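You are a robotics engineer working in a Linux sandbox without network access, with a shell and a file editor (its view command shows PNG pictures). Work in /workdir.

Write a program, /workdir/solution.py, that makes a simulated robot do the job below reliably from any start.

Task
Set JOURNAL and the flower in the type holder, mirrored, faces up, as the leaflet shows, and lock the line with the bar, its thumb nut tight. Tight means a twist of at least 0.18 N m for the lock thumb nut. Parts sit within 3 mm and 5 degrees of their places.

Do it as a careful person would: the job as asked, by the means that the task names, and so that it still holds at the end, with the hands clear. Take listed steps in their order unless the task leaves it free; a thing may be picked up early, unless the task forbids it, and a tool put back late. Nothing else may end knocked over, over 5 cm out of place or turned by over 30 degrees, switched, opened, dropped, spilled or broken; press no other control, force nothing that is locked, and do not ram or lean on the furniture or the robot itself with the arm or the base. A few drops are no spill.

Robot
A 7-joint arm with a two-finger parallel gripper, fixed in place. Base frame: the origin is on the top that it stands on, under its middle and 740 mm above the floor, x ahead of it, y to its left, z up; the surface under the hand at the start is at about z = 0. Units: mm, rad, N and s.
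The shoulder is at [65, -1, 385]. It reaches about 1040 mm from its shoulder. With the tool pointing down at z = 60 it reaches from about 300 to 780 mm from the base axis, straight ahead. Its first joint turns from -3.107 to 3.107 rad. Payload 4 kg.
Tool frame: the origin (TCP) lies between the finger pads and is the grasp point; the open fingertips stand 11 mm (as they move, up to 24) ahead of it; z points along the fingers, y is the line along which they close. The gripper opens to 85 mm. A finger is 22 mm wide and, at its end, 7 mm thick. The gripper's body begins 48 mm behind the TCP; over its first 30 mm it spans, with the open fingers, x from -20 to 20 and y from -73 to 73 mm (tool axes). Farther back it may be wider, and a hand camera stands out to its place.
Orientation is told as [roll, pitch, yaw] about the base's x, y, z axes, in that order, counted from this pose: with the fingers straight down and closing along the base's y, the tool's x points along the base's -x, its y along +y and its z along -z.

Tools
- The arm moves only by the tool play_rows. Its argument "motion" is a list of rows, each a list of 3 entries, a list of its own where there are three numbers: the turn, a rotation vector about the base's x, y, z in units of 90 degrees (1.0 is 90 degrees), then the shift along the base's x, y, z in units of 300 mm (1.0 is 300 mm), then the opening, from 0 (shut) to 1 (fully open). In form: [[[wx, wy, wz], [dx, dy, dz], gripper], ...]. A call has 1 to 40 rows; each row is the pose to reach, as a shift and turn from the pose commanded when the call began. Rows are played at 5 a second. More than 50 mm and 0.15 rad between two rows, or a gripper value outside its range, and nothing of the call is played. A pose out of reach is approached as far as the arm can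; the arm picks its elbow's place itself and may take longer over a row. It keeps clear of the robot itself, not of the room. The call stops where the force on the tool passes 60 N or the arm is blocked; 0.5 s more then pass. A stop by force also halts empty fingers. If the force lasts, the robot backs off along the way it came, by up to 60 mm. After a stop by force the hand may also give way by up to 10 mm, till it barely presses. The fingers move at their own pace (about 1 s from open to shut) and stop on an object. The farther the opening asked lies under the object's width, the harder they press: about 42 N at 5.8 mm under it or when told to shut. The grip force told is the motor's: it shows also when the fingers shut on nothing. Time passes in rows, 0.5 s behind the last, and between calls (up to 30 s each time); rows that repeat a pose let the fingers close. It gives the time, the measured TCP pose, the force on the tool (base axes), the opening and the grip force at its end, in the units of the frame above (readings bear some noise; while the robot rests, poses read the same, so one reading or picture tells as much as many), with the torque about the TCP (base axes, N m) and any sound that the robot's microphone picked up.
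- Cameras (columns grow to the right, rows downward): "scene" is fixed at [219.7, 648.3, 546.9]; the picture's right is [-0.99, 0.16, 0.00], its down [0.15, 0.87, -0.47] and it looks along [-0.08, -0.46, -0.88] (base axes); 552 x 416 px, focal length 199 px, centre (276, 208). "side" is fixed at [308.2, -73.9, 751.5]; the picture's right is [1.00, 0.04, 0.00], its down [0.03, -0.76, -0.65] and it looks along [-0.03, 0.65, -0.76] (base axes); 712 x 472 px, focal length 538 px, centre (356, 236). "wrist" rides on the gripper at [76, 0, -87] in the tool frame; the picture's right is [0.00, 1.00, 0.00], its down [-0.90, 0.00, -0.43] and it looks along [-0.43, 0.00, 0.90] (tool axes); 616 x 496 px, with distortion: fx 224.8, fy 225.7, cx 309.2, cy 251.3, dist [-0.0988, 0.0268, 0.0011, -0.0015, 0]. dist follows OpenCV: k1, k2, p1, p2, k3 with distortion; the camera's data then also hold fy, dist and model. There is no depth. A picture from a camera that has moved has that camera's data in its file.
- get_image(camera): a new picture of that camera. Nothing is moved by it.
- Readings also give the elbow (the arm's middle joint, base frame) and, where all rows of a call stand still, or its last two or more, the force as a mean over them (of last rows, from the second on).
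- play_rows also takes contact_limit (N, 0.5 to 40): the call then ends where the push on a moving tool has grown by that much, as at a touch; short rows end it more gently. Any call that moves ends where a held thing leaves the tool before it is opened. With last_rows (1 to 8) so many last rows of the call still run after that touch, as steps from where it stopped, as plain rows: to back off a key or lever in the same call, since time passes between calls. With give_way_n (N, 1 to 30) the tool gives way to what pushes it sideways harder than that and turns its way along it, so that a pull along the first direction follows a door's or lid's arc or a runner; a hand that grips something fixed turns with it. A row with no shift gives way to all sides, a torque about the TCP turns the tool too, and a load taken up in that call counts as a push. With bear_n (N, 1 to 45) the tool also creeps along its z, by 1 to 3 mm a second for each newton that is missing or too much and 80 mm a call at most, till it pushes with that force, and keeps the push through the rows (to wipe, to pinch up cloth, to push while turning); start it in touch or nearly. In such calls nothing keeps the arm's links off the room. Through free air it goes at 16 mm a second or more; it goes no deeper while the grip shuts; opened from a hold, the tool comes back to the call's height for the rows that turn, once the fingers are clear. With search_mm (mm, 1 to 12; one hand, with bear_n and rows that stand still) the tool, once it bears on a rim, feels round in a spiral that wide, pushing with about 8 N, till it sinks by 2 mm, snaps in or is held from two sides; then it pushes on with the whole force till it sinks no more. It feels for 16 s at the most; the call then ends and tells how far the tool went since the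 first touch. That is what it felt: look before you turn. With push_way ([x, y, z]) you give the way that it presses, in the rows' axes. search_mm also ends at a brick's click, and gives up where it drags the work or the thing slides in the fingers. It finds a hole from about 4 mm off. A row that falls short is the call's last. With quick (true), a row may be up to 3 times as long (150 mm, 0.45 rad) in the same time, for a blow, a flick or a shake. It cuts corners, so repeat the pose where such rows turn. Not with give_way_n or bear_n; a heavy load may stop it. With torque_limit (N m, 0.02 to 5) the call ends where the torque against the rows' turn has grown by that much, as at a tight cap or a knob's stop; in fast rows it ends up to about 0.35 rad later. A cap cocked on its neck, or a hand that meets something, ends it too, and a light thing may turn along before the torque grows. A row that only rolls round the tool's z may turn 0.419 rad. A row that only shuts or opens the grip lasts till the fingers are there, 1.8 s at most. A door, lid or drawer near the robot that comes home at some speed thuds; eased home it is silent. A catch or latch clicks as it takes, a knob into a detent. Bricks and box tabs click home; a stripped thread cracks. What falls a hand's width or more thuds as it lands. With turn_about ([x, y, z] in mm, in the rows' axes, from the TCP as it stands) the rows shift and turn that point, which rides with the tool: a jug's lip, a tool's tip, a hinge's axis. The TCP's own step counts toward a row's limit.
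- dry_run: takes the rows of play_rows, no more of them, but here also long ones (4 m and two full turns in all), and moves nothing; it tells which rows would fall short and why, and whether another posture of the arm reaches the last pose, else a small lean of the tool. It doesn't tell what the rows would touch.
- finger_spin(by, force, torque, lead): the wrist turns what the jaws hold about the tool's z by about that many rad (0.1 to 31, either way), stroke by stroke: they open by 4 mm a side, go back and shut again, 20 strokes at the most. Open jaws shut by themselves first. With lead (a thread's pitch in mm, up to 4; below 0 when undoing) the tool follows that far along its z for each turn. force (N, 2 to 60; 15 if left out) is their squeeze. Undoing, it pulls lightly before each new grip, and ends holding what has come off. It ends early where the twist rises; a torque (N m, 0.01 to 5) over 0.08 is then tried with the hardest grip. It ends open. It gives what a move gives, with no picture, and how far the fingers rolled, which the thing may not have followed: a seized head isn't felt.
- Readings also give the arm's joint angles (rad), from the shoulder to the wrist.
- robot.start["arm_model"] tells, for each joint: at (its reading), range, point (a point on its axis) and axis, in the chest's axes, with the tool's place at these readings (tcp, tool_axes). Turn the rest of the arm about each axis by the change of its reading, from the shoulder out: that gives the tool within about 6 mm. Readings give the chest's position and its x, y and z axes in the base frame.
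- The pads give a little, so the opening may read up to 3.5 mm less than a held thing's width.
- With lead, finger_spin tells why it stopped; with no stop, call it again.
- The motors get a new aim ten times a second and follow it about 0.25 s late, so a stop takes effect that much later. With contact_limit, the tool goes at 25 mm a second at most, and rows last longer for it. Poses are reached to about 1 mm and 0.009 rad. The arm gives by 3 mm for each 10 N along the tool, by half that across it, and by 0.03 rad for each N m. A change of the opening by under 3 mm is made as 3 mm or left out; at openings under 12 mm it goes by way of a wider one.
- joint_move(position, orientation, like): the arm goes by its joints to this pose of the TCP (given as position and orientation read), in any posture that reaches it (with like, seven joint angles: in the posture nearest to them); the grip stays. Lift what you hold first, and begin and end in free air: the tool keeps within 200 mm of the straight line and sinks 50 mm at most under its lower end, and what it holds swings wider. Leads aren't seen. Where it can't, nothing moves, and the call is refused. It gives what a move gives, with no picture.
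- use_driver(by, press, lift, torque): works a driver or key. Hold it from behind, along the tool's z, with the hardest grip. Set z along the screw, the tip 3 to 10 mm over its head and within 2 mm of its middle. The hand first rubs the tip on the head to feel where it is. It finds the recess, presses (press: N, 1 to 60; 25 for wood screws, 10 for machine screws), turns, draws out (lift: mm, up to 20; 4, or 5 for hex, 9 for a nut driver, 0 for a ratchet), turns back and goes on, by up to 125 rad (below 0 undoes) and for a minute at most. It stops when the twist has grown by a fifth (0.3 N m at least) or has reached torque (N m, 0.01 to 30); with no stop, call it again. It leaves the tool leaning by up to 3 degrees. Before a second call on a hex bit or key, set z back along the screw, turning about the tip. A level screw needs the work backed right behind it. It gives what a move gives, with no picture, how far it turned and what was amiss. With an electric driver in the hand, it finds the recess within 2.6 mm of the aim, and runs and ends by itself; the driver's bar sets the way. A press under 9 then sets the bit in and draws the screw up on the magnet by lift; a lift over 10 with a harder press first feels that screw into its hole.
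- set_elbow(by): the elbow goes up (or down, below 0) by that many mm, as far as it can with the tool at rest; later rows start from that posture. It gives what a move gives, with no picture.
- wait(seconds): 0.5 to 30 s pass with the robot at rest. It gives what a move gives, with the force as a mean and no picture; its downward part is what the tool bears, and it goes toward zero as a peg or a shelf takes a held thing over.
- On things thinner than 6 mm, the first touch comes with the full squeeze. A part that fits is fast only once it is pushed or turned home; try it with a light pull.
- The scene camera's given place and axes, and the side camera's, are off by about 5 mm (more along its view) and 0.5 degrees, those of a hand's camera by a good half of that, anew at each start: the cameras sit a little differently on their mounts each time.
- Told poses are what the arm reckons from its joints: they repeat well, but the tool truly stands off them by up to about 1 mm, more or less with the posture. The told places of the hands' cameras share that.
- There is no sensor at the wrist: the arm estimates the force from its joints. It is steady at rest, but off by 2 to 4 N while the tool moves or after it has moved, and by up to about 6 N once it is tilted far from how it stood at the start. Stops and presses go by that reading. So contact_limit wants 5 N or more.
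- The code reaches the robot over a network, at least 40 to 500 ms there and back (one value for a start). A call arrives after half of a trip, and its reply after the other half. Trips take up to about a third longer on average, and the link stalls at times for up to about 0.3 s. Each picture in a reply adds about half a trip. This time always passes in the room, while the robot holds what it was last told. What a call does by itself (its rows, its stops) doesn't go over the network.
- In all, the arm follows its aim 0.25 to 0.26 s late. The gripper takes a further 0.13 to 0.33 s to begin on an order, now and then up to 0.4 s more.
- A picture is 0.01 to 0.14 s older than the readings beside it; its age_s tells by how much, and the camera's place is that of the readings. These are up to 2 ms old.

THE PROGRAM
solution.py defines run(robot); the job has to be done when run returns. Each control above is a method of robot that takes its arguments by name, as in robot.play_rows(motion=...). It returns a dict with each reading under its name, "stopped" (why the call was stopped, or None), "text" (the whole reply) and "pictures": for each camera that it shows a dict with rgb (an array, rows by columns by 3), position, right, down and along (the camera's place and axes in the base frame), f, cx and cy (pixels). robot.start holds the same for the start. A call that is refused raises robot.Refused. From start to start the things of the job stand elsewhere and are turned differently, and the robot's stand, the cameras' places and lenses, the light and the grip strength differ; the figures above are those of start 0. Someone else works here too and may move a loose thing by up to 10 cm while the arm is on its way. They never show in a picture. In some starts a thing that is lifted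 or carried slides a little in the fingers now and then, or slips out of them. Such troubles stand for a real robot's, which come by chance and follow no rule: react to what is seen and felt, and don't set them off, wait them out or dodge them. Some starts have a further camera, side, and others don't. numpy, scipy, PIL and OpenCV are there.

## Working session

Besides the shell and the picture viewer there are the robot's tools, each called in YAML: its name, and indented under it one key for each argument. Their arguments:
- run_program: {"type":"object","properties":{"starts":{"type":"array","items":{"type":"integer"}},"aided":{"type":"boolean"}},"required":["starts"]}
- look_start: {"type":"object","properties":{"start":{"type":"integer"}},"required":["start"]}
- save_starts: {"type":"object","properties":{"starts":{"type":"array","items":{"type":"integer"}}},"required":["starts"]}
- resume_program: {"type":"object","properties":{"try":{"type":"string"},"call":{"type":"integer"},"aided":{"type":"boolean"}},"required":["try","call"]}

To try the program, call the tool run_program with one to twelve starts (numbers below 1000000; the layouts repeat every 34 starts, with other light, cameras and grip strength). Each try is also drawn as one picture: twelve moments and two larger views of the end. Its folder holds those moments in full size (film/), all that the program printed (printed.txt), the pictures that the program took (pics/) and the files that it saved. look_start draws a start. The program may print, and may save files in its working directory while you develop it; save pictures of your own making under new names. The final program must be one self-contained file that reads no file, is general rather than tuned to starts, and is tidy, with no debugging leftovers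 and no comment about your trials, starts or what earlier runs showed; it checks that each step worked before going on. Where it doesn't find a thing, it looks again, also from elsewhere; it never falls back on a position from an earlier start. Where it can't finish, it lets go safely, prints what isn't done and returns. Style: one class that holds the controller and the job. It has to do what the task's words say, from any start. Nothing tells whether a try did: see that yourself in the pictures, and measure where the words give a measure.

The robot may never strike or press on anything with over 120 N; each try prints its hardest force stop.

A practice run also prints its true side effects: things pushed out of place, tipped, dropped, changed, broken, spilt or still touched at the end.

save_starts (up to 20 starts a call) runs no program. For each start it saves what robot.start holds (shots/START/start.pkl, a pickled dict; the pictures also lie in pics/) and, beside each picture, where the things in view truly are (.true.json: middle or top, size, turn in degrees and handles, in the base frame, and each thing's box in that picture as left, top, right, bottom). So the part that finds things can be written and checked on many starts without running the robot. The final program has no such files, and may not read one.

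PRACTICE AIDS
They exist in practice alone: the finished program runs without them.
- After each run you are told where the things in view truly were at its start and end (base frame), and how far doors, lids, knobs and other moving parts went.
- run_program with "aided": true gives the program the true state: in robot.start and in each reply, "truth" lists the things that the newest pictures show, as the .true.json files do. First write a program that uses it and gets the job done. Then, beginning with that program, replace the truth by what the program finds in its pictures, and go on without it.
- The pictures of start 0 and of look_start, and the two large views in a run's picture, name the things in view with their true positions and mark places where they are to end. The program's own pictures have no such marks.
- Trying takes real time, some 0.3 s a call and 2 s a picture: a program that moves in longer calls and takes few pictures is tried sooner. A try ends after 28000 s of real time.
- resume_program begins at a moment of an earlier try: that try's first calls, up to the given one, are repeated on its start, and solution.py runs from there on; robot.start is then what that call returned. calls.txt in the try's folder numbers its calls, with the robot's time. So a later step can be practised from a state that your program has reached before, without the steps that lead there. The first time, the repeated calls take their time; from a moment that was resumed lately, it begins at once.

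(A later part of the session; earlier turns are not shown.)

View /workdir/v/m_side0.jpg

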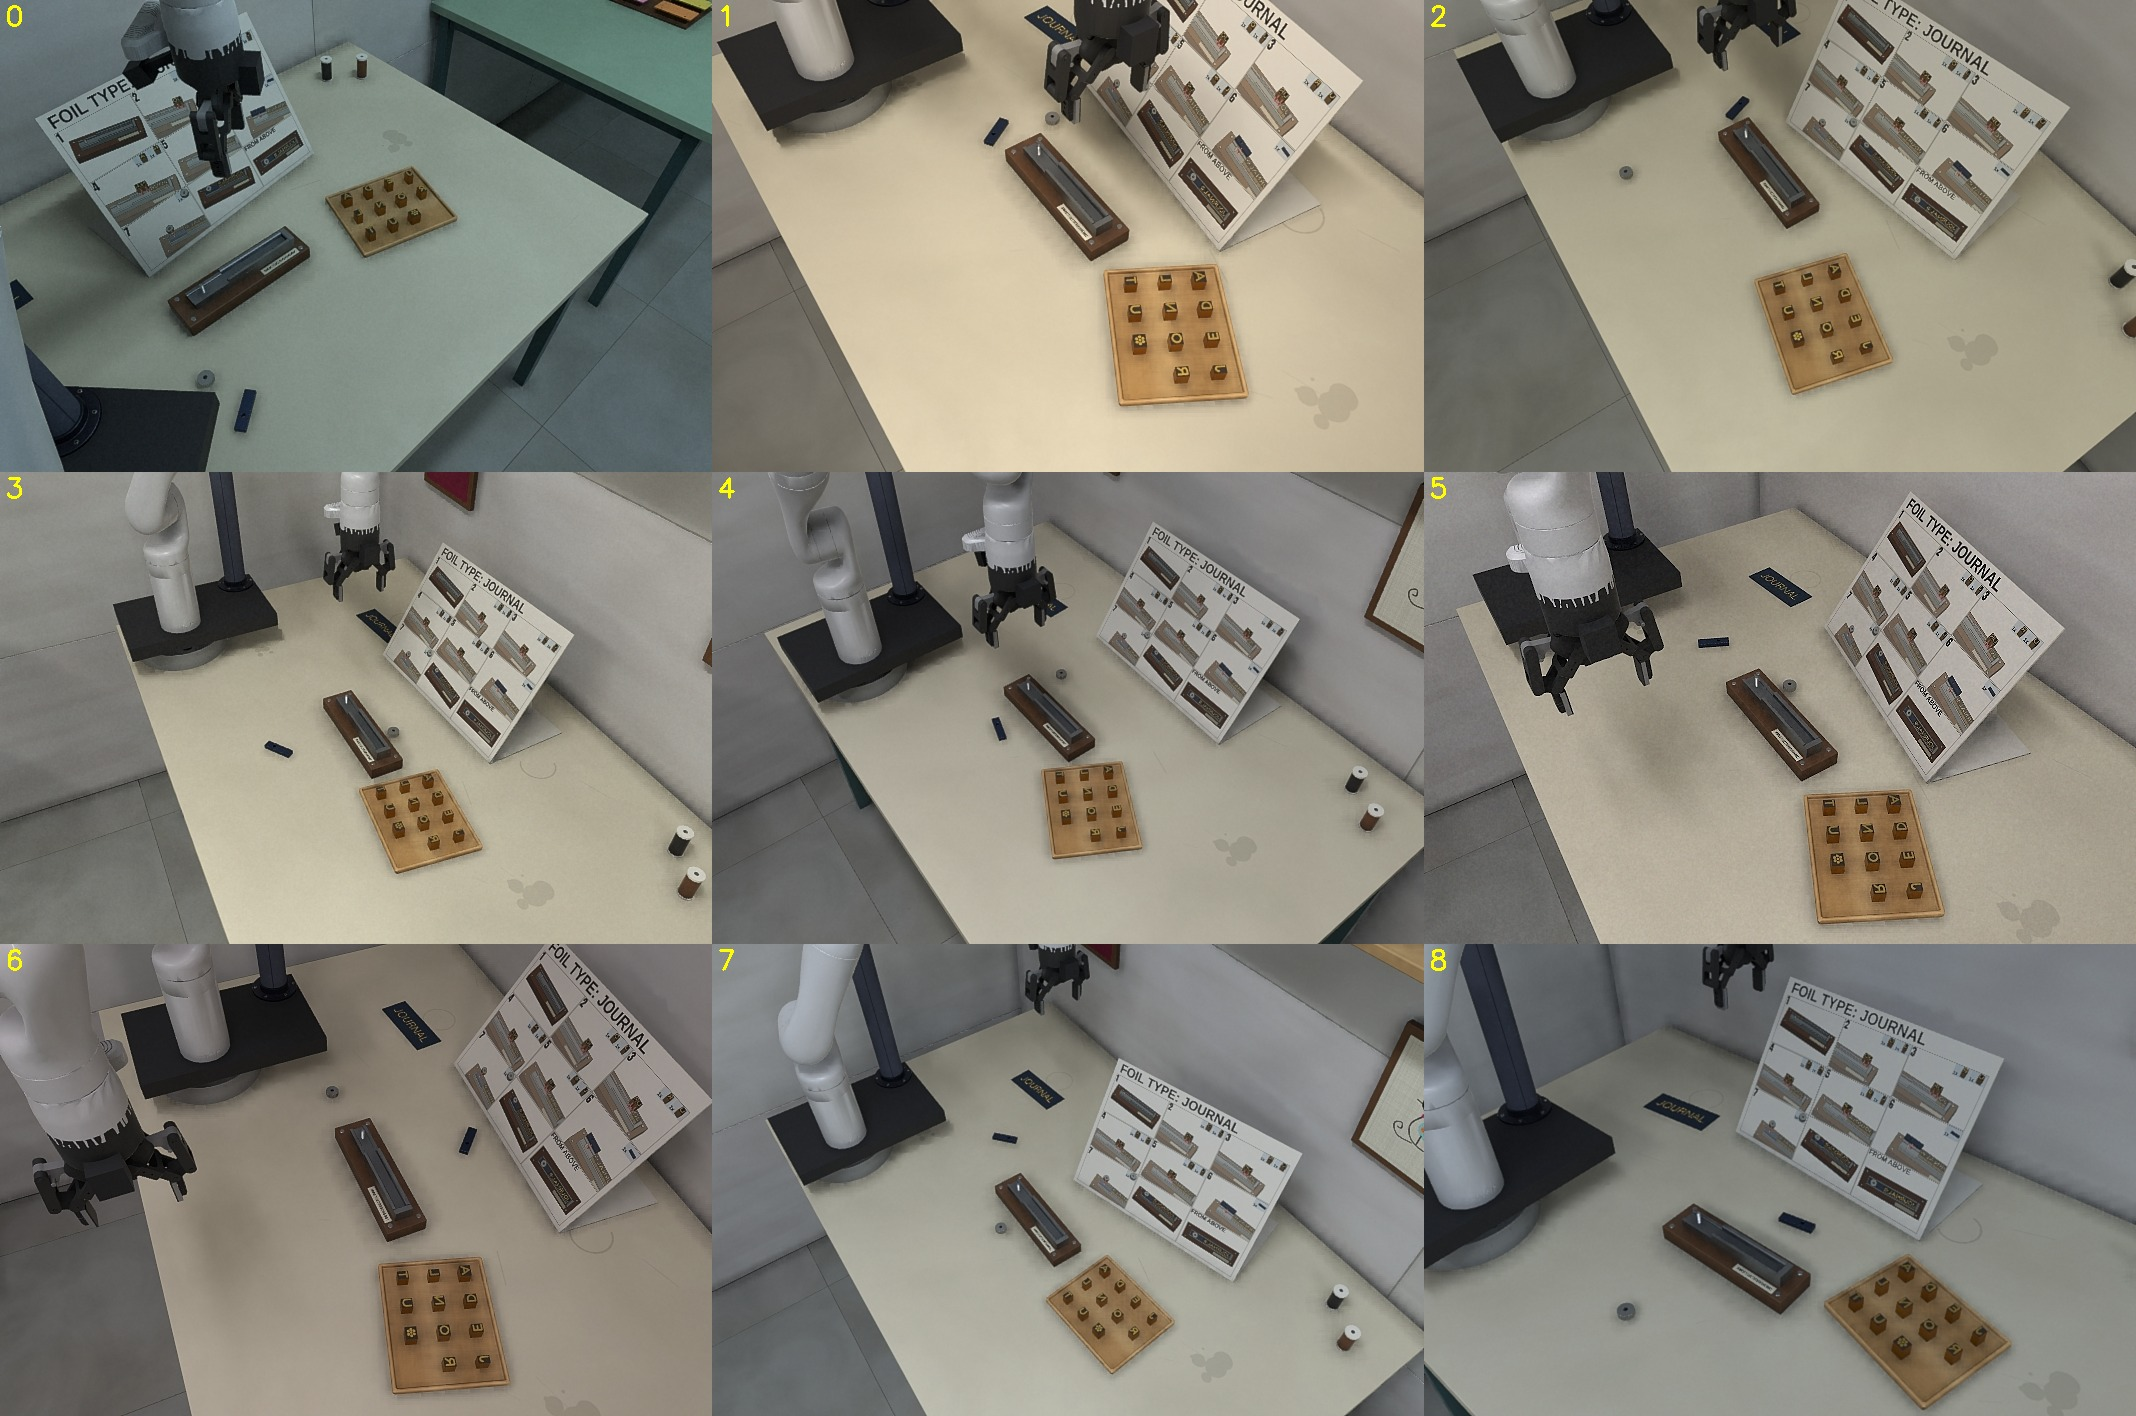

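View /workdir/v/m_side1.jpg

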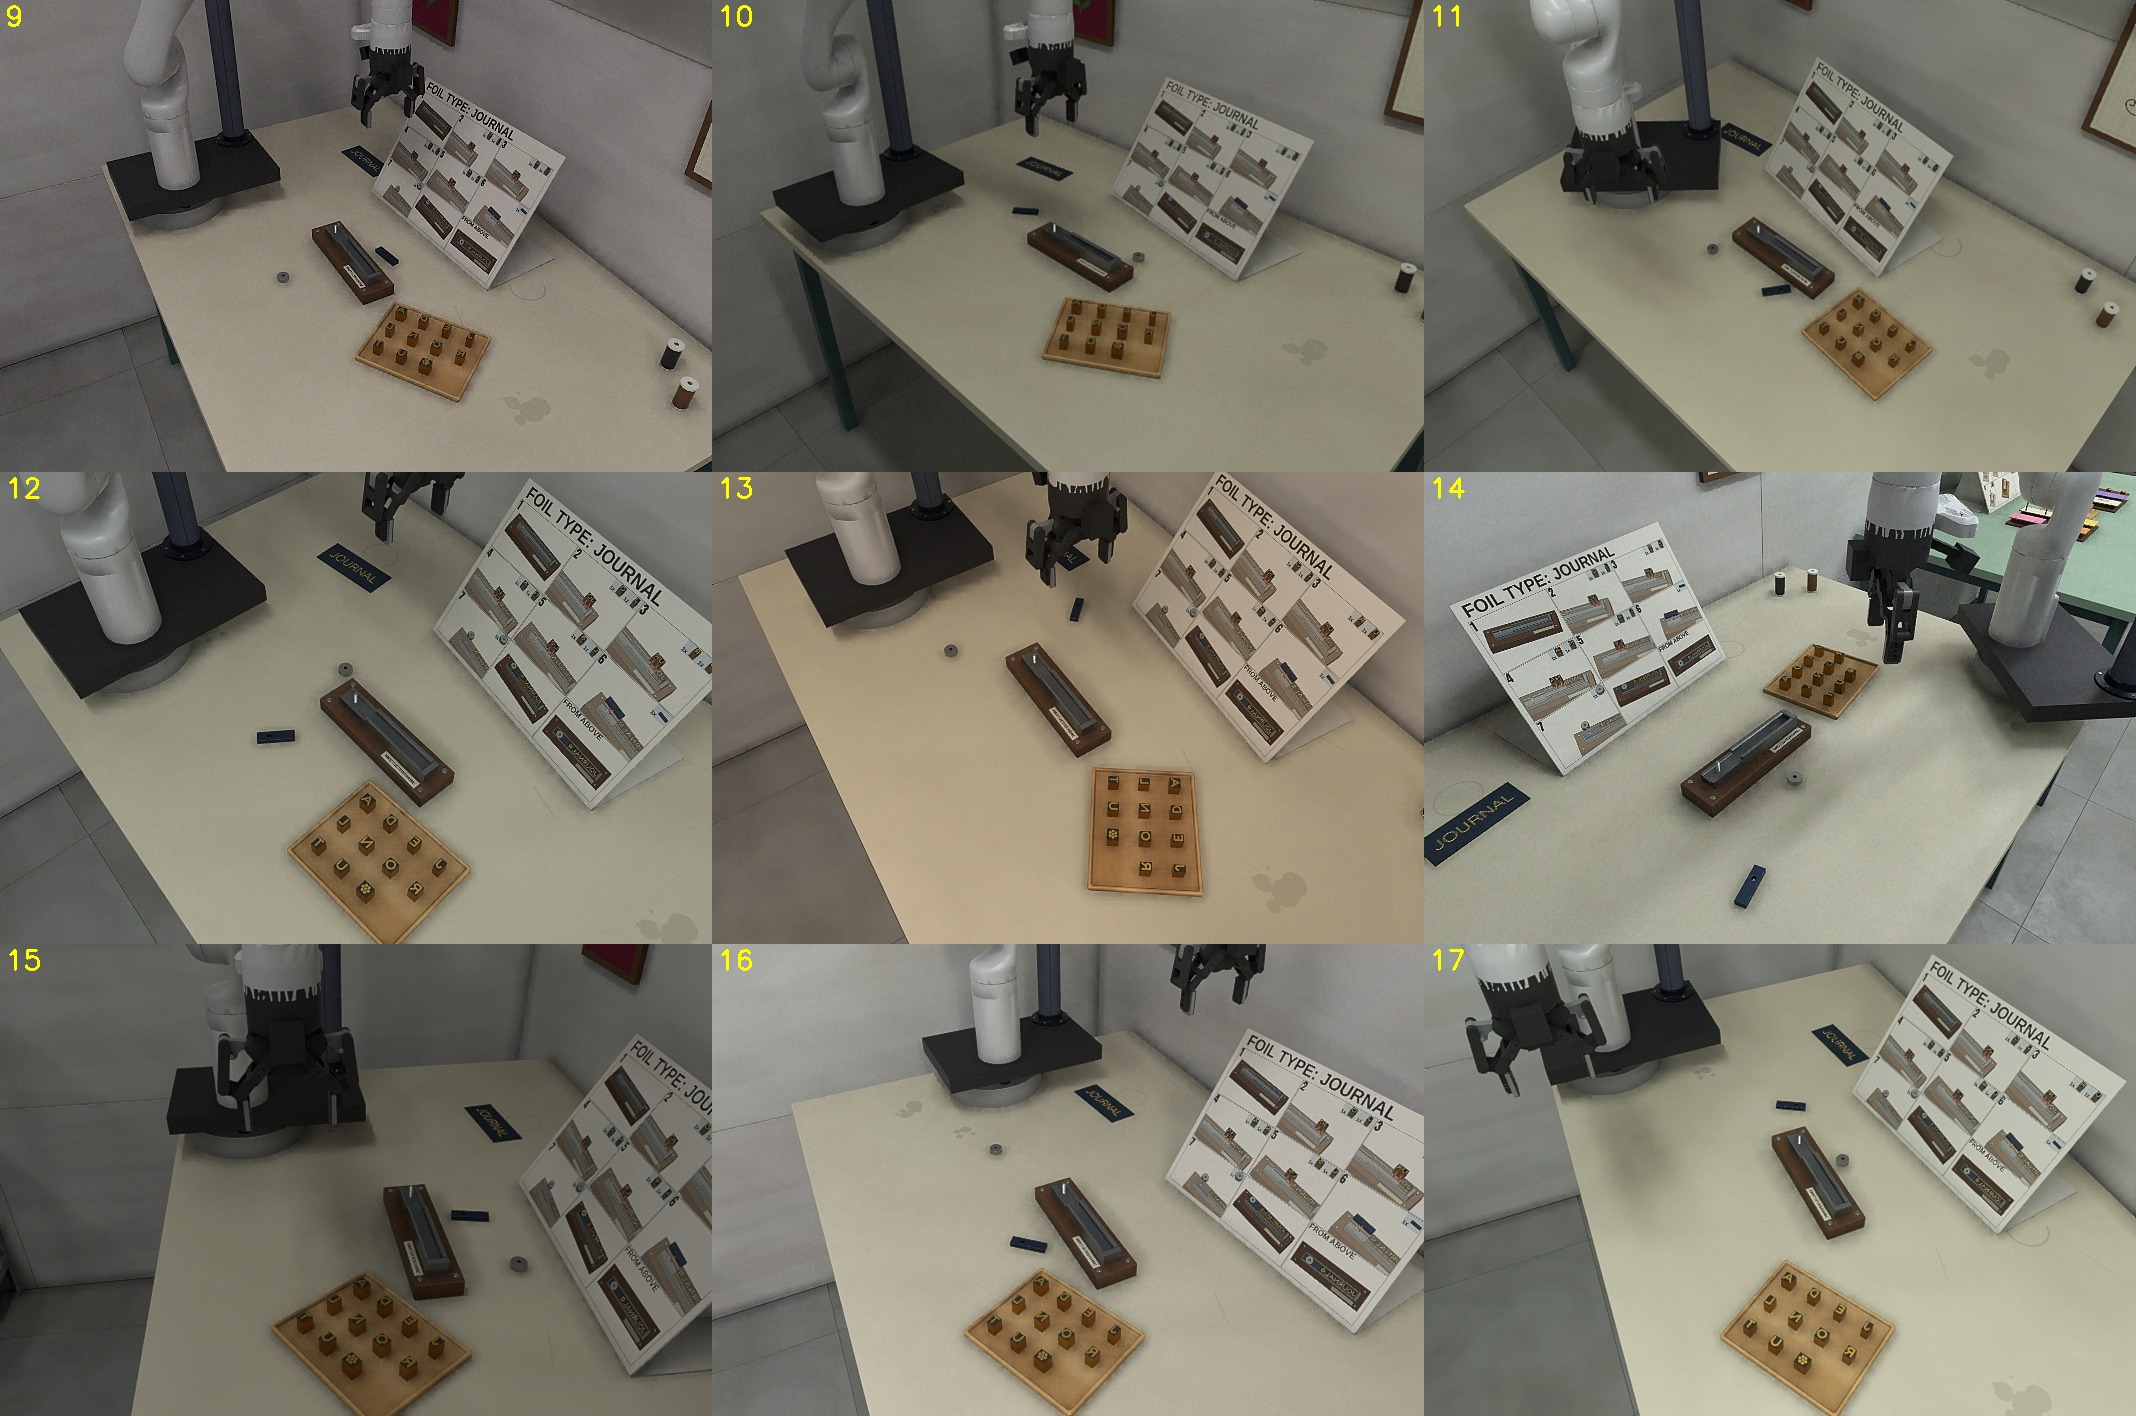

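View /workdir/v/m_scene0.jpg

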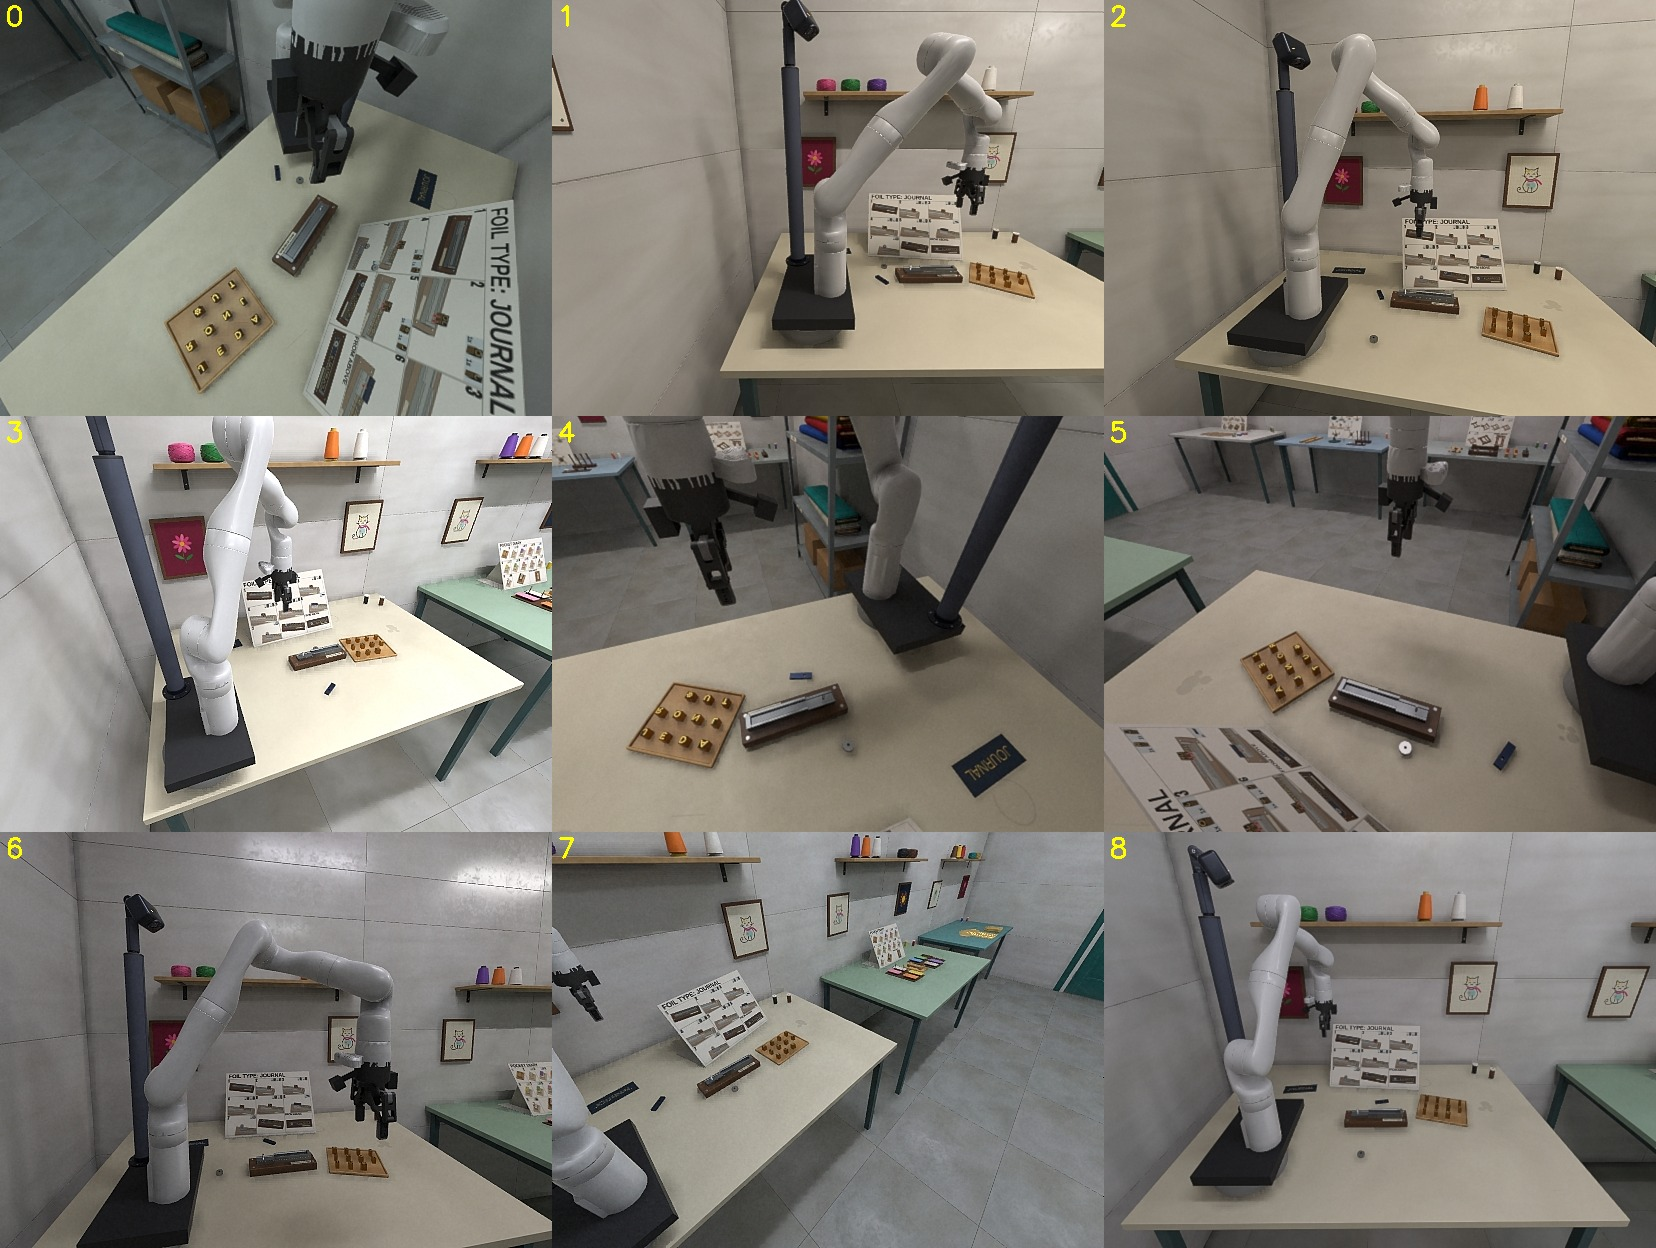

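View /workdir/v/m_wrist0.jpg

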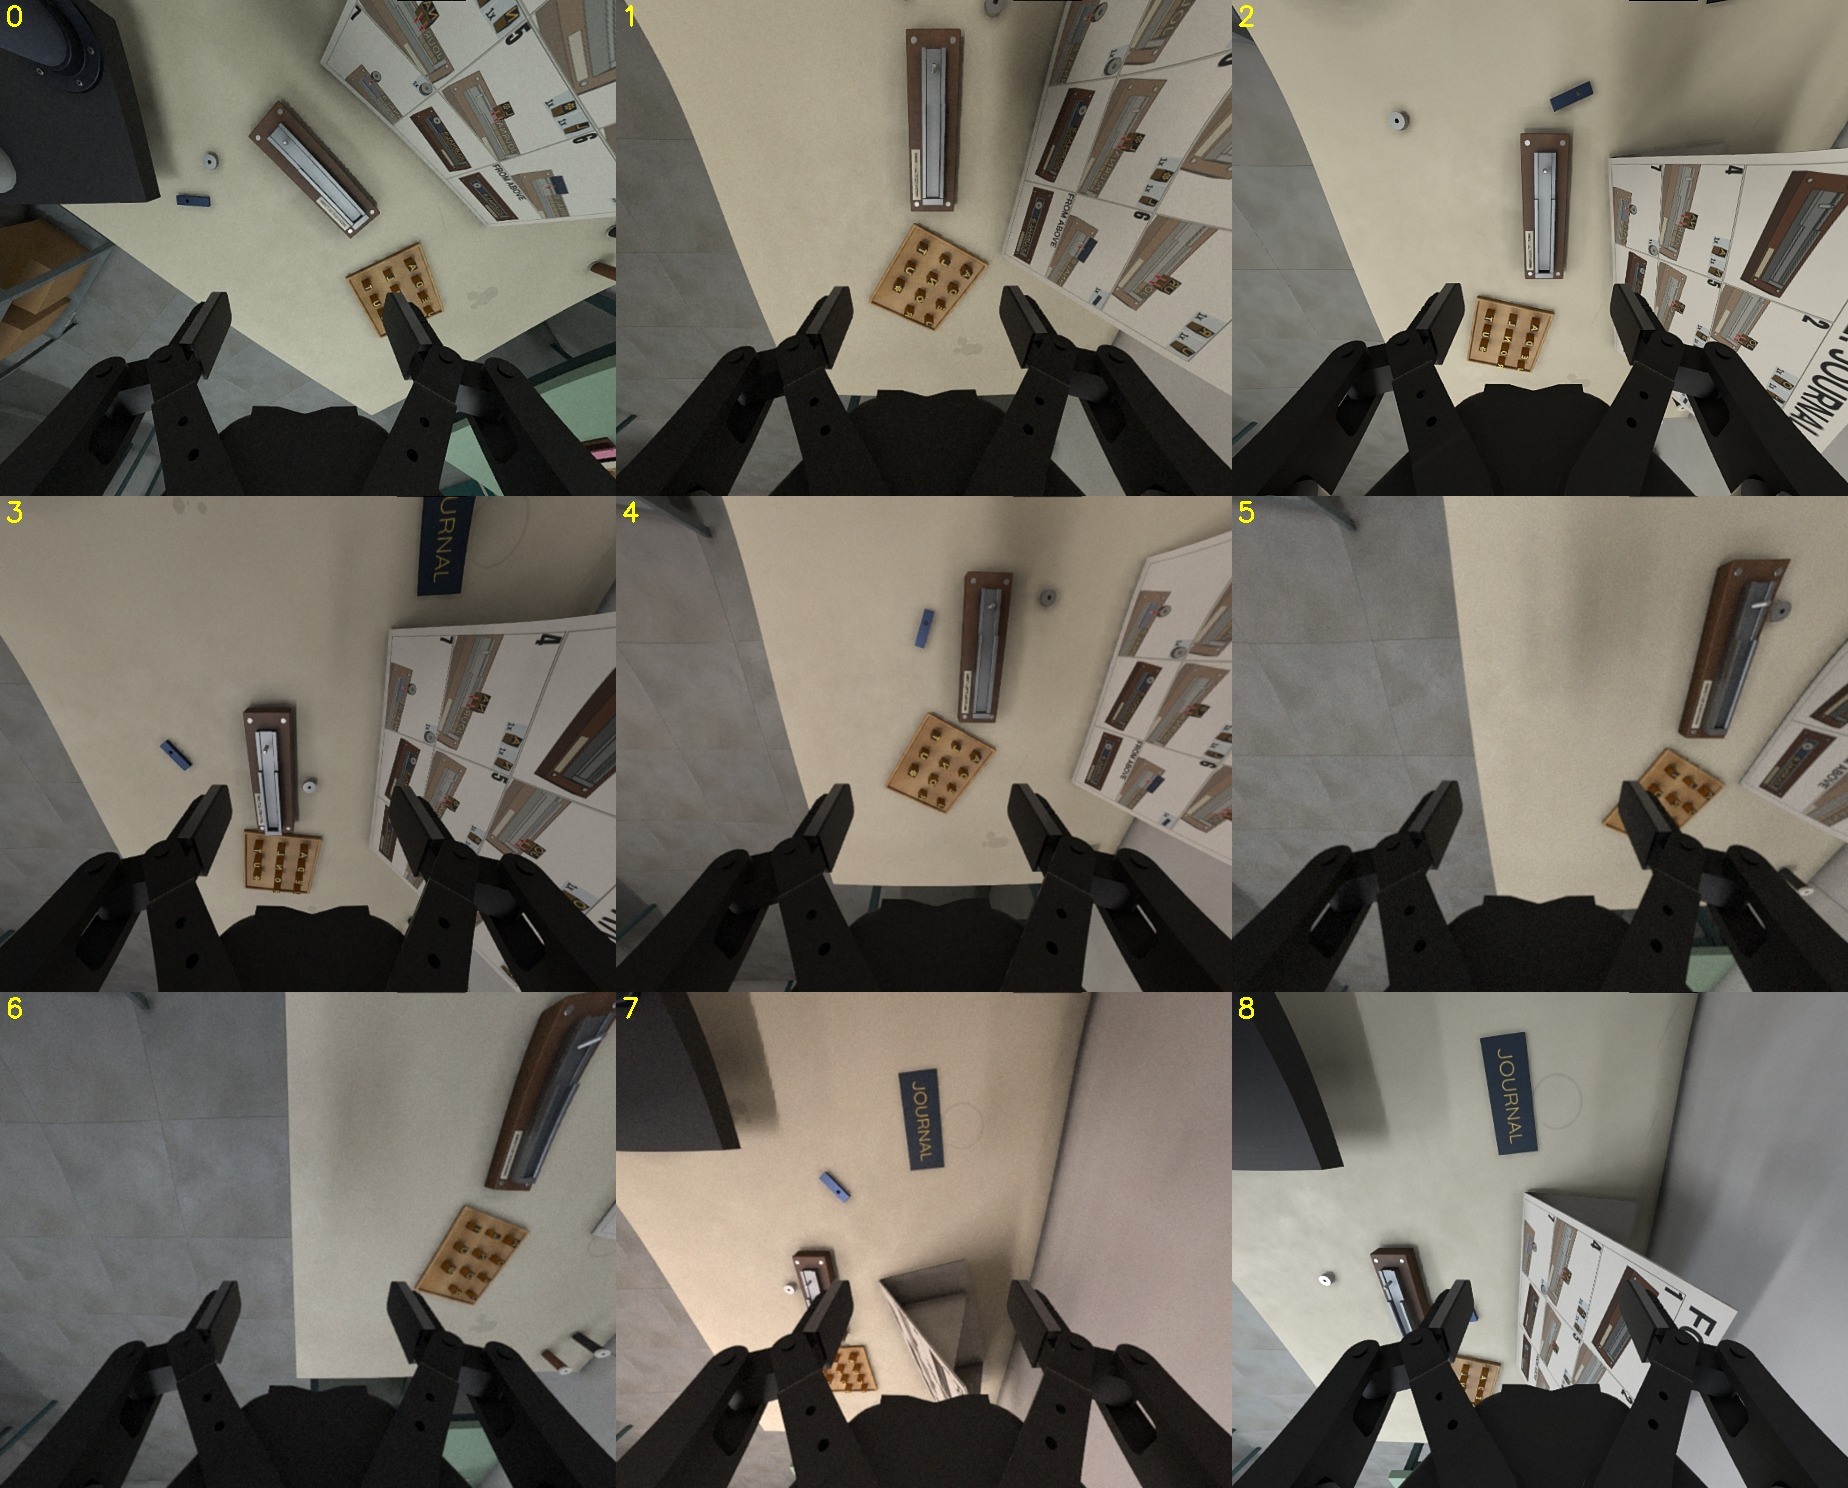

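View /workdir/v/m_side3.jpg

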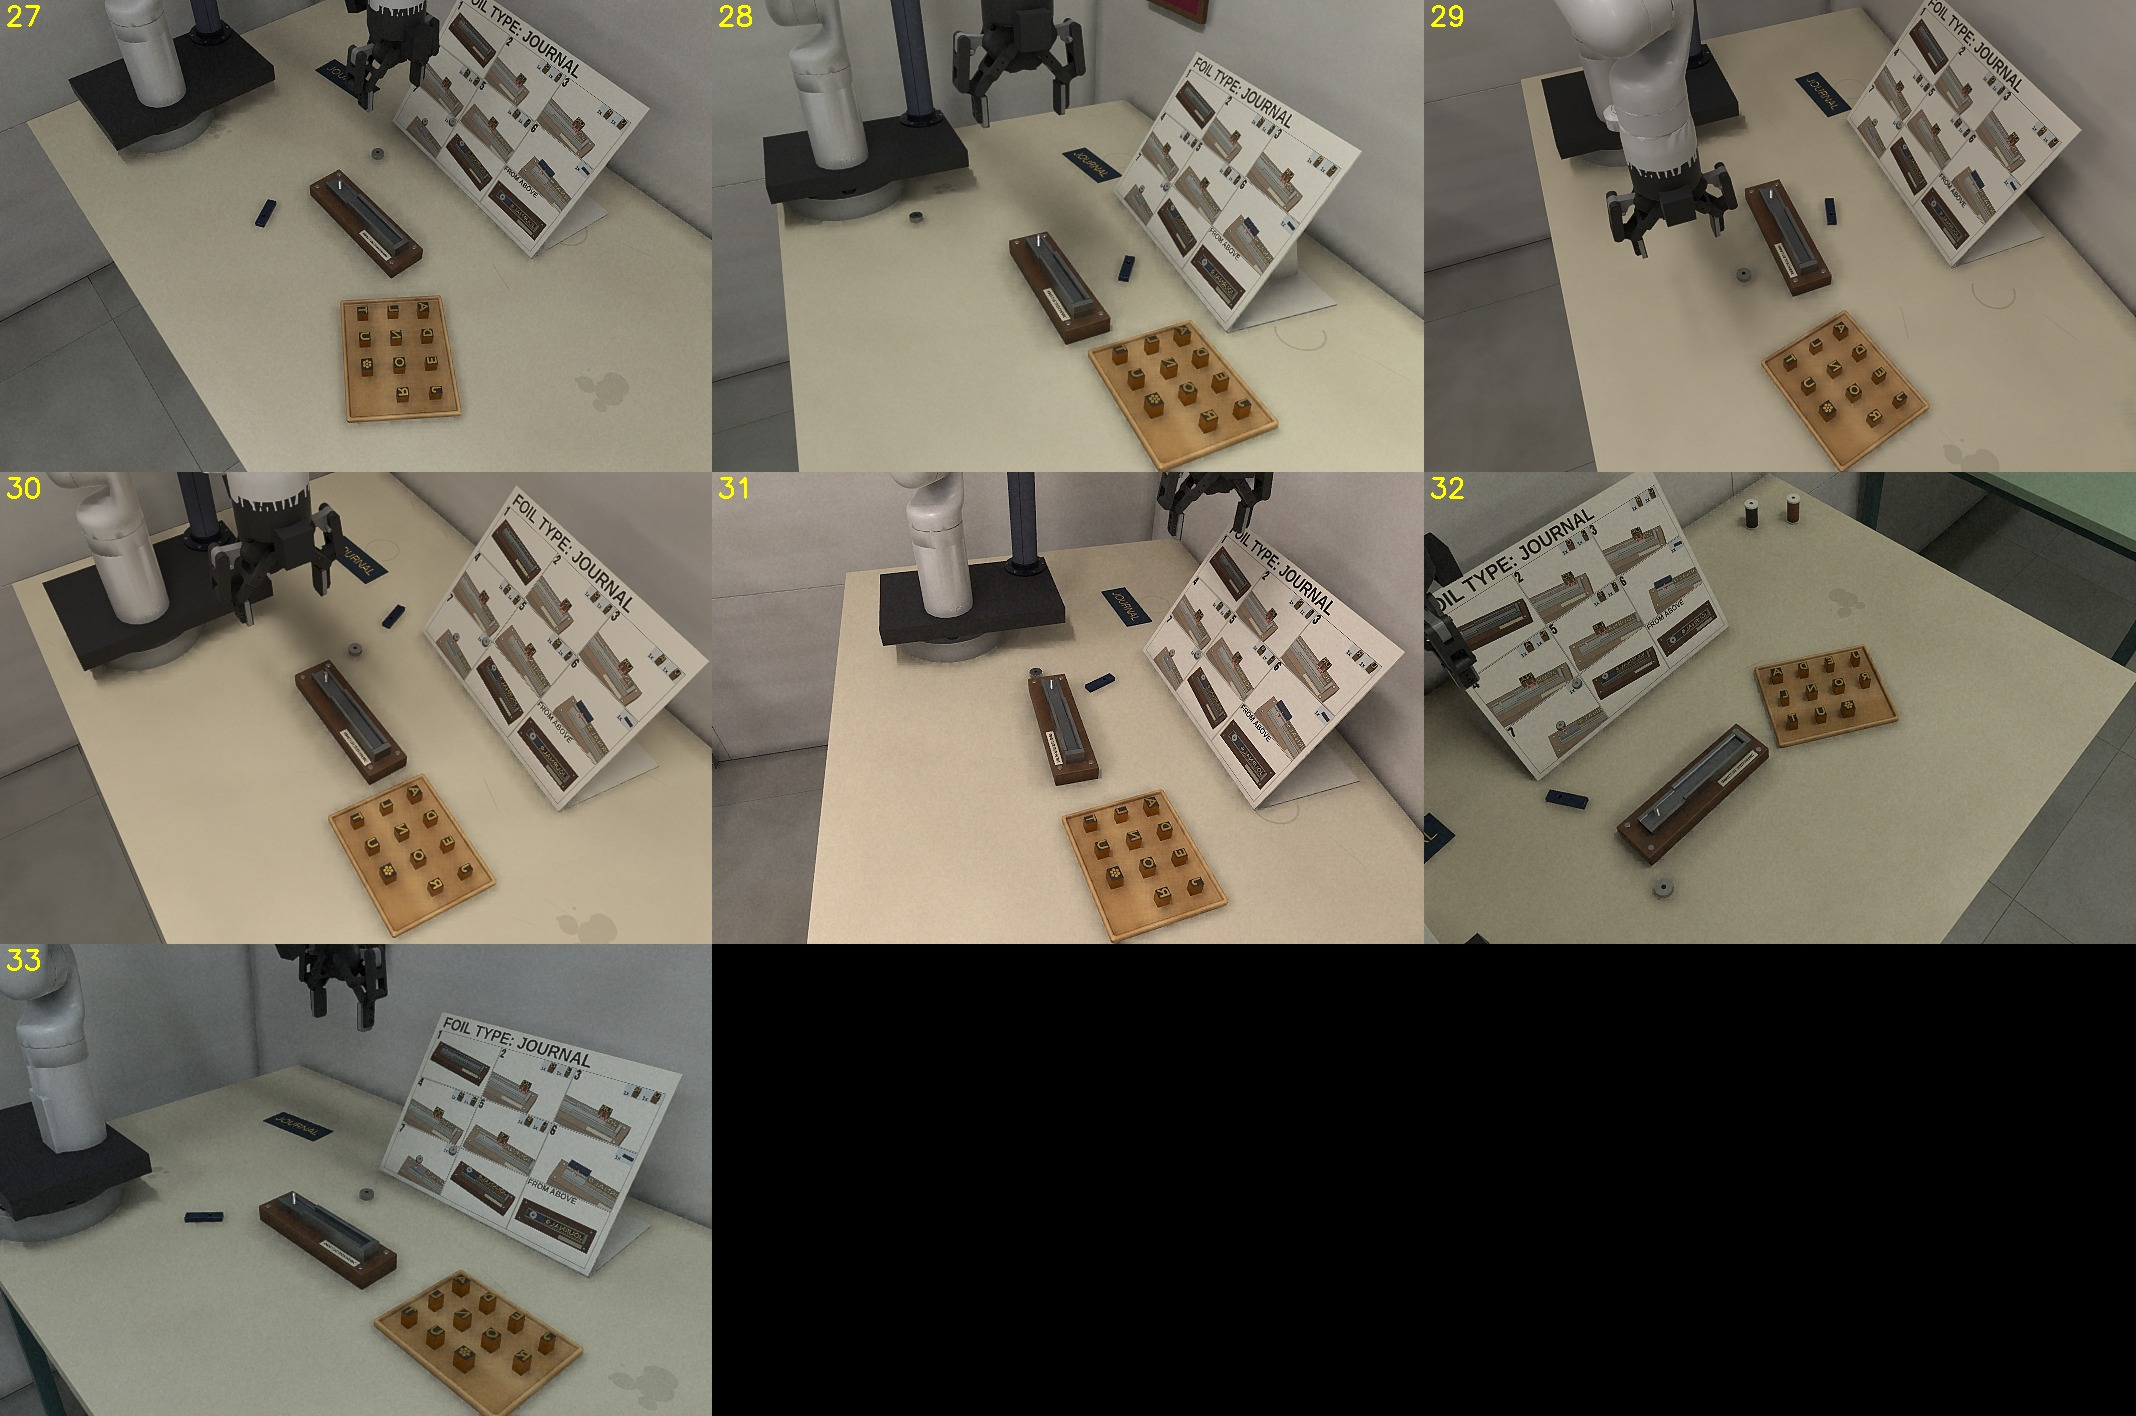

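```bash
cd /workdir; cat > lib0.py <<'E'
import numpy as np, pickle, time
from scipy.spatial.transform import Rotation as Rot
R0=np.diag([-1.,1.,-1.])
def Rof(o): return Rot.from_euler('xyz',o).as_matrix()@R0
def ori(yaw,pitch=0.): return Rot.from_euler('z',yaw).as_matrix()@Rot.from_euler('y',pitch).as_matrix()@R0
class Arm:
    def __init__(s,robot):
        s.r=robot; s.last=robot.start; s.g=s.last['opening']/85 if s.last['opening']<84 else 1.; s.sync(); s.n=0; s.log=[]
    def sync(s):
        s.p=np.array(s.last['position'],float); s.R=Rof(s.last['orientation'])
    def go(s,p,R=None,g=None,step=40,astep=0.14,hold=1,**kw):
        p=np.array(p,float); R=s.R if R is None else R
        if g is not None: s.g=g
        w=Rot.from_matrix(R@s.R.T).as_rotvec(); d=p-s.p
        n=int(max(1,np.ceil(np.linalg.norm(d)/step),np.ceil(np.linalg.norm(w)/astep)))
        rows=[[list(w*k/n/(np.pi/2)),list(d*k/n/300),s.g] for k in list(range(1,n+1))+[n]*hold]
        s.last=s.r.play_rows(motion=rows,**kw)
        if s.last['stopped']: print('STOP',s.last['text']); s.sync()
        else: s.p,s.R=p,R
        return s.last
    def snap(s,name,cam='wrist'):
        r=s.r.get_image(camera=cam)
        r=dict(r); r['arm']={k:v for k,v in s.last.items() if k!='pictures'}
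        pickle.dump(r,open(name+'.pkl','wb'))
        return r
E
cat lib0.py > solution.py; cat >> solution.py <<'E'
def run(robot):
    a=Arm(robot)
    print([m for m in dir(robot) if not m.startswith('_')])
    r=a.go([470,200,250]); print(r['text'],list(r),list(r['pictures']))
    r=a.snap('top'); print(r['text'],list(r),list(r['pictures']))
    # leaflet
    r=a.go([460,300,230],ori(np.pi/2-0.12,-0.35)); print(r['text']); a.snap('leaf0')
    for i,(x,y,z) in enumerate([(350,330,160),(460,320,160),(570,305,160),(560,265,90),(450,280,90),(340,290,90)]):
        r=a.go([x,y,z+20],ori(np.pi/2-0.12,-0.3)); print(r['position'],r['orientation']); a.snap(f'leaf{i+1}')
    a.go([470,230,200],ori(0))
    for i,(x,y,z,yaw) in enumerate([(400,230,100,0),(470,230,100,0),(540,230,100,0),(600,230,100,0),(480,250,100,np.pi/2),(400,260,90,np.pi/2),(540,240,90,np.pi/2),(730,195,100,0),(718,220,100,np.pi/3)]):
        r=a.go([x,y,z],ori(yaw)); print(r['position'],r['orientation']); a.snap(f'hold{i}')
    a.go([400,200,200],ori(0))
    r=a.go([300,200,80],ori(0)); print(r['text']); a.snap('bar')
    r=a.go([330,285,60],ori(0)); print(r['text']); a.snap('nut')
    r=a.go([330,285,100],ori(0),g=0,hold=8); print(r['text']); a.snap('shut')
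E
```

```text
(no output)
```

run_program:
  starts: [1]
  aided: true

```text
start 1: the program ran to its end; ended at 57 s after 42 calls; force stops 0; side effects: none; picture: runs/003_start1/film.png
truly, at the start (base frame, mm): letter j type middle [802.0, 202.0, 17.0], turned -30.0 degrees; letter o type middle [738.0, 184.0, 17.0], turned -30.0 degrees; letter u type middle [674.0, 166.0, 17.0], turned -30.0 degrees; letter r type middle [778.0, 160.0, 17.0], turned -30.0 degrees; letter n type middle [699.0, 207.0, 17.0], turned -30.0 degrees; letter a type middle [683.0, 272.0, 17.0], turned -30.0 degrees; letter l type middle [659.0, 230.0, 17.0], turned -30.0 degrees; flower type middle [714.0, 142.0, 17.0], turned -30.0 degrees; lock bar middle [263.0, 191.0, 5.0], turned 122.0 degrees; lock thumb nut middle [292.0, 285.0, 6.0], turned -11.0 degrees; letter t type middle [635.0, 189.0, 17.0], turned -30.0 degrees; letter d type middle [723.0, 248.0, 17.0], turned -30.0 degrees; type case middle [718.0, 195.0, 6.0], turned -30.0 degrees; leaflet middle [459.0, 457.0, 133.0], turned -7.0 degrees; letter e type middle [763.0, 225.0, 17.0], turned -30.0 degrees
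truly, at the end (base frame, mm): letter j type middle [802.0, 202.0, 17.0], turned -30.0 degrees; letter o type middle [738.0, 184.0, 17.0], turned -30.0 degrees; letter u type middle [674.0, 166.0, 17.0], turned -30.0 degrees; letter r type middle [778.0, 160.0, 17.0], turned -30.0 degrees; letter n type middle [699.0, 207.0, 17.0], turned -30.0 degrees; letter a type middle [683.0, 272.0, 17.0], turned -30.0 degrees; letter l type middle [659.0, 230.0, 17.0], turned -30.0 degrees; flower type middle [714.0, 142.0, 17.0], turned -30.0 degrees; lock bar middle [263.0, 191.0, 5.0], turned 122.0 degrees; lock thumb nut middle [345.0, 289.0, 6.0], turned 4.0 degrees; foil proof board middle [90.0, 436.0, 2.0], turned 6.0 degrees; leaflet middle [459.0, 457.0, 133.0], turned -7.0 degrees; letter t type middle [635.0, 189.0, 17.0], turned -30.0 degrees
, 'chest position', 'chest axes', 'truth', 'pictures'] []
taken ['stopped', 'text', 'taken', 'truth', 'pictures', 'arm'] ['wrist']
time_s: 5.3
position: [460.7, 300.2, 229.9]
orientation: [0.004, -0.352, 1.451]
wrist_force: [1.4, -1.1, -1.5]
torque: [0.22, 0.08, 0.16]
opening: 85.3
gripper_force: 0.1
joint angles: [-0.279, 1.232, -1.599, 1.806, 1.258, 1.166, 3.063]
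elbow: [436.0, -120.0, 530.8]
joints allow a turn about the tool's z of: [6.283, 0.0]
chest position: [0.1, -0.1, 384.8]
chest axes: [[1.0, 0.0, 0.0], [0.0, 1.0, 0.0], [0.0, 0.0, 1.0]]
[349.9, 330.1, 179.8] [0.002, -0.297, 1.454]
[460.5, 319.8, 180.1] [0.002, -0.297, 1.454]
[497.0, 313.8, 179.5] [0.0, -0.302, 1.445]
[486.7, 273.8, 108.9] [0.002, -0.299, 1.444]
[377.3, 288.4, 109.2] [0.0, -0.299, 1.444]
[266.9, 298.6, 109.6] [0.0, -0.299, 1.444]
[326.8, 239.2, 99.1] [0.0, 0.002, -0.005]
[397.0, 238.1, 99.1] [0.0, 0.004, -0.007]
[467.0, 238.1, 98.6] [0.0, 0.004, -0.007]
[527.0, 238.5, 99.0] [0.0, 0.002, -0.007]
[406.7, 259.3, 99.1] [0.001, -0.002, 1.569]
[326.8, 269.1, 89.4] [-0.002, -0.001, 1.568]
[453.7, 250.2, 89.4] [0.0, -0.001, 1.562]
[643.7, 205.4, 99.5] [-0.003, 0.0, -0.007]
[632.2, 228.4, 99.2] [0.0, 0.0, 0.977]
time_s: 51.4
position: [213.9, 208.3, 79.7]
orientation: [-0.003, 0.002, -0.068]
wrist_force: [1.0, 0.2, -2.7]
torque: [0.05, 0.03, 0.12]
opening: 85.3
gripper_force: 0.0
joint angles: [0.237, 1.08, -1.04, 2.452, 1.625, 0.867, 0.501]
elbow: [420.1, 79.2, 588.0]
joints allow a turn about the tool's z of: [3.491, -2.443]
chest position: [0.1, -0.1, 384.8]
chest axes: [[1.0, 0.0, 0.0], [0.0, 1.0, 0.0], [0.0, 0.0, 1.0]]
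time_s: 53.5
position: [244.0, 293.8, 58.9]
orientation: [-0.004, 0.004, -0.07]
wrist_force: [-0.2, 0.2, -0.3]
torque: [0.02, -0.14, 0.34]
opening: 85.3
gripper_force: 0.1
joint angles: [0.34, 1.157, -1.019, 2.169, 1.484, 0.899, 0.714]
elbow: [424.1, 120.0, 559.0]
joints allow a turn about the tool's z of: [6.283, -2.269]
chest position: [0.1, -0.1, 384.8]
chest axes: [[1.0, 0.0, 0.0], [0.0, 1.0, 0.0], [0.0, 0.0, 1.0]]
time_s: 56.7
position: [244.1, 293.6, 99.7]
orientation: [-0.005, -0.002, -0.068]
wrist_force: [0.0, 0.2, -0.5]
mean force: [-0.31, -0.13, -0.18]
torque: [0.02, -0.04, 0.14]
opening: 0.0
gripper_force: 23.6
joint angles: [0.311, 1.065, -1.096, 2.168, 1.346, 0.929, 0.798]
elbow: [409.8, 103.0, 594.1]
joints allow a turn about the tool's z of: [6.283, -2.269]
chest position: [0.1, -0.1, 384.8]
chest axes: [[1.0, 0.0, 0.0], [0.0, 1.0, 0.0], [0.0, 0.0, 1.0]]
```

```bash
cd /workdir; ls runs/003_start1 runs/003_start1/*/ | head -100; cat runs/003_start1/calls.txt | cut -c1-250 | head -50; head -40 runs/003_start1/printed.txt
```

```text
runs/003_start1:
bar.pkl
calls.txt
film
film.png
hold0.pkl
hold1.pkl
hold2.pkl
hold3.pkl
hold4.pkl
hold5.pkl
hold6.pkl
hold7.pkl
hold8.pkl
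leaf0.pkl
leaf1.pkl
leaf2.pkl
leaf3.pkl
leaf4.pkl
leaf5.pkl
leaf6.pkl
nut.pkl
pics
printed.txt
shut.pkl
solution.py
top.pkl

runs/003_start1/film/:
00_0s.png
01_5s.png
02_11s.png
03_17s.png
04_23s.png
05_29s.png
06_29s.png
07_35s.png
08_43s.png
09_49s.png
10_57s.png
11_57s.png

runs/003_start1/pics/:
000_scene.json
000_scene.png
000_side.json
000_side.png
000_wrist.json
000_wrist.png
002_wrist.json
002_wrist.png
005_wrist.json
005_wrist.png
007_wrist.json
007_wrist.png
009_wrist.json
009_wrist.png
012_wrist.json
012_wrist.png
014_wrist.json
014_wrist.png
017_wrist.json
017_wrist.png
019_wrist.json
019_wrist.png
023_wrist.json
023_wrist.png
025_wrist.json
025_wrist.png
028_wrist.json
028_wrist.png
030_wrist.json
030_wrist.png
033_wrist.json
033_wrist.png
035_wrist.json
035_wrist.png
037_wrist.json
037_wrist.png
040_wrist.json
040_wrist.png
042_wrist.json
042_wrist.png
046_wrist.json
046_wrist.png
048_wrist.json
048_wrist.png
051_wrist.json
051_wrist.png
1 1.5 s play_rows
2 1.9 s get_image
3 5.3 s play_rows
4 5.7 s get_image
5 7.8 s play_rows
6 8.2 s get_image
7 10.2 s play_rows
8 10.5 s get_image
9 12.6 s play_rows
10 13.0 s get_image
11 14.8 s play_rows
12 15.1 s get_image
13 16.9 s play_rows
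14 17.3 s get_image
15 19.1 s play_rows
16 19.5 s get_image
17 22.9 s play_rows
18 24.7 s play_rows
19 25.1 s get_image
20 26.7 s play_rows
21 27.0 s get_image
22 28.6 s play_rows
23 29.0 s get_image
24 30.6 s play_rows
25 30.9 s get_image
26 34.5 s play_rows
27 34.9 s get_image
28 36.7 s play_rows
29 37.0 s get_image
30 39.1 s play_rows
31 39.4 s get_image
32 43.0 s play_rows
33 43.4 s get_image
34 46.0 s play_rows
35 46.3 s get_image
36 49.4 s play_rows
37 51.4 s play_rows
38 51.7 s get_image
39 53.5 s play_rows
40 53.9 s get_image
41 56.7 s play_rows
42 57.0 s get_image
['Refused', 'start']
time_s: 1.5
position: [470.1, 199.5, 250.2]
orientation: [0.0, -0.002, 0.0]
wrist_force: [0.2, -0.1, -0.6]
torque: [0.1, 0.11, 0.36]
opening: 85.3
gripper_force: 0.1
joint angles: [0.042, 0.604, -0.628, 1.696, 0.415, 0.977, 2.32]
elbow: [295.9, 3.0, 732.9]
joints allow a turn about the tool's z of: [6.283, -1.396]
chest position: [0.1, -0.1, 384.8]
chest axes: [[1.0, 0.0, 0.0], [0.0, 1.0, 0.0], [0.0, 0.0, 1.0]] ['stopped', 'text', 'time_s', 'position', 'orientation', 'wrist_force', 'torque', 'opening', 'gripper_force', 'joint angles', 'elbow', "joints allow a turn about the tool's z of", 'chest position', 'chest axes', 'truth', 'pictures'] []
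taken ['stopped', 'text', 'taken', 'truth', 'pictures', 'arm'] ['wrist']
time_s: 5.3
position: [460.7, 300.2, 229.9]
orientation: [0.004, -0.352, 1.451]
wrist_force: [1.4, -1.1, -1.5]
torque: [0.22, 0.08, 0.16]
opening: 85.3
gripper_force: 0.1
joint angles: [-0.279, 1.232, -1.599, 1.806, 1.258, 1.166, 3.063]
elbow: [436.0, -120.0, 530.8]
joints allow a turn about the tool's z of: [6.283, 0.0]
chest position: [0.1, -0.1, 384.8]
chest axes: [[1.0, 0.0, 0.0], [0.0, 1.0, 0.0], [0.0, 0.0, 1.0]]
[349.9, 330.1, 179.8] [0.002, -0.297, 1.454]
[460.5, 319.8, 180.1] [0.002, -0.297, 1.454]
[497.0, 313.8, 179.5] [0.0, -0.302, 1.445]
[486.7, 273.8, 108.9] [0.002, -0.299, 1.444]
[377.3, 288.4, 109.2] [0.0, -0.299, 1.444]
[266.9, 298.6, 109.6] [0.0, -0.299, 1.444]
[326.8, 239.2, 99.1] [0.0, 0.002, -0.005]
[397.0, 238.1, 99.1] [0.0, 0.004, -0.007]
[467.0, 238.1, 98.6] [0.0, 0.004, -0.007]
[527.0, 238.5, 99.0] [0.0, 0.002, -0.007]
[406.7, 259.3, 99.1] [0.001, -0.002, 1.569]
[326.8, 269.1, 89.4] [-0.002, -0.001, 1.568]
[453.7, 250.2, 89.4] [0.0, -0.001, 1.562]
[643.7, 205.4, 99.5] [-0.003, 0.0, -0.007]
```

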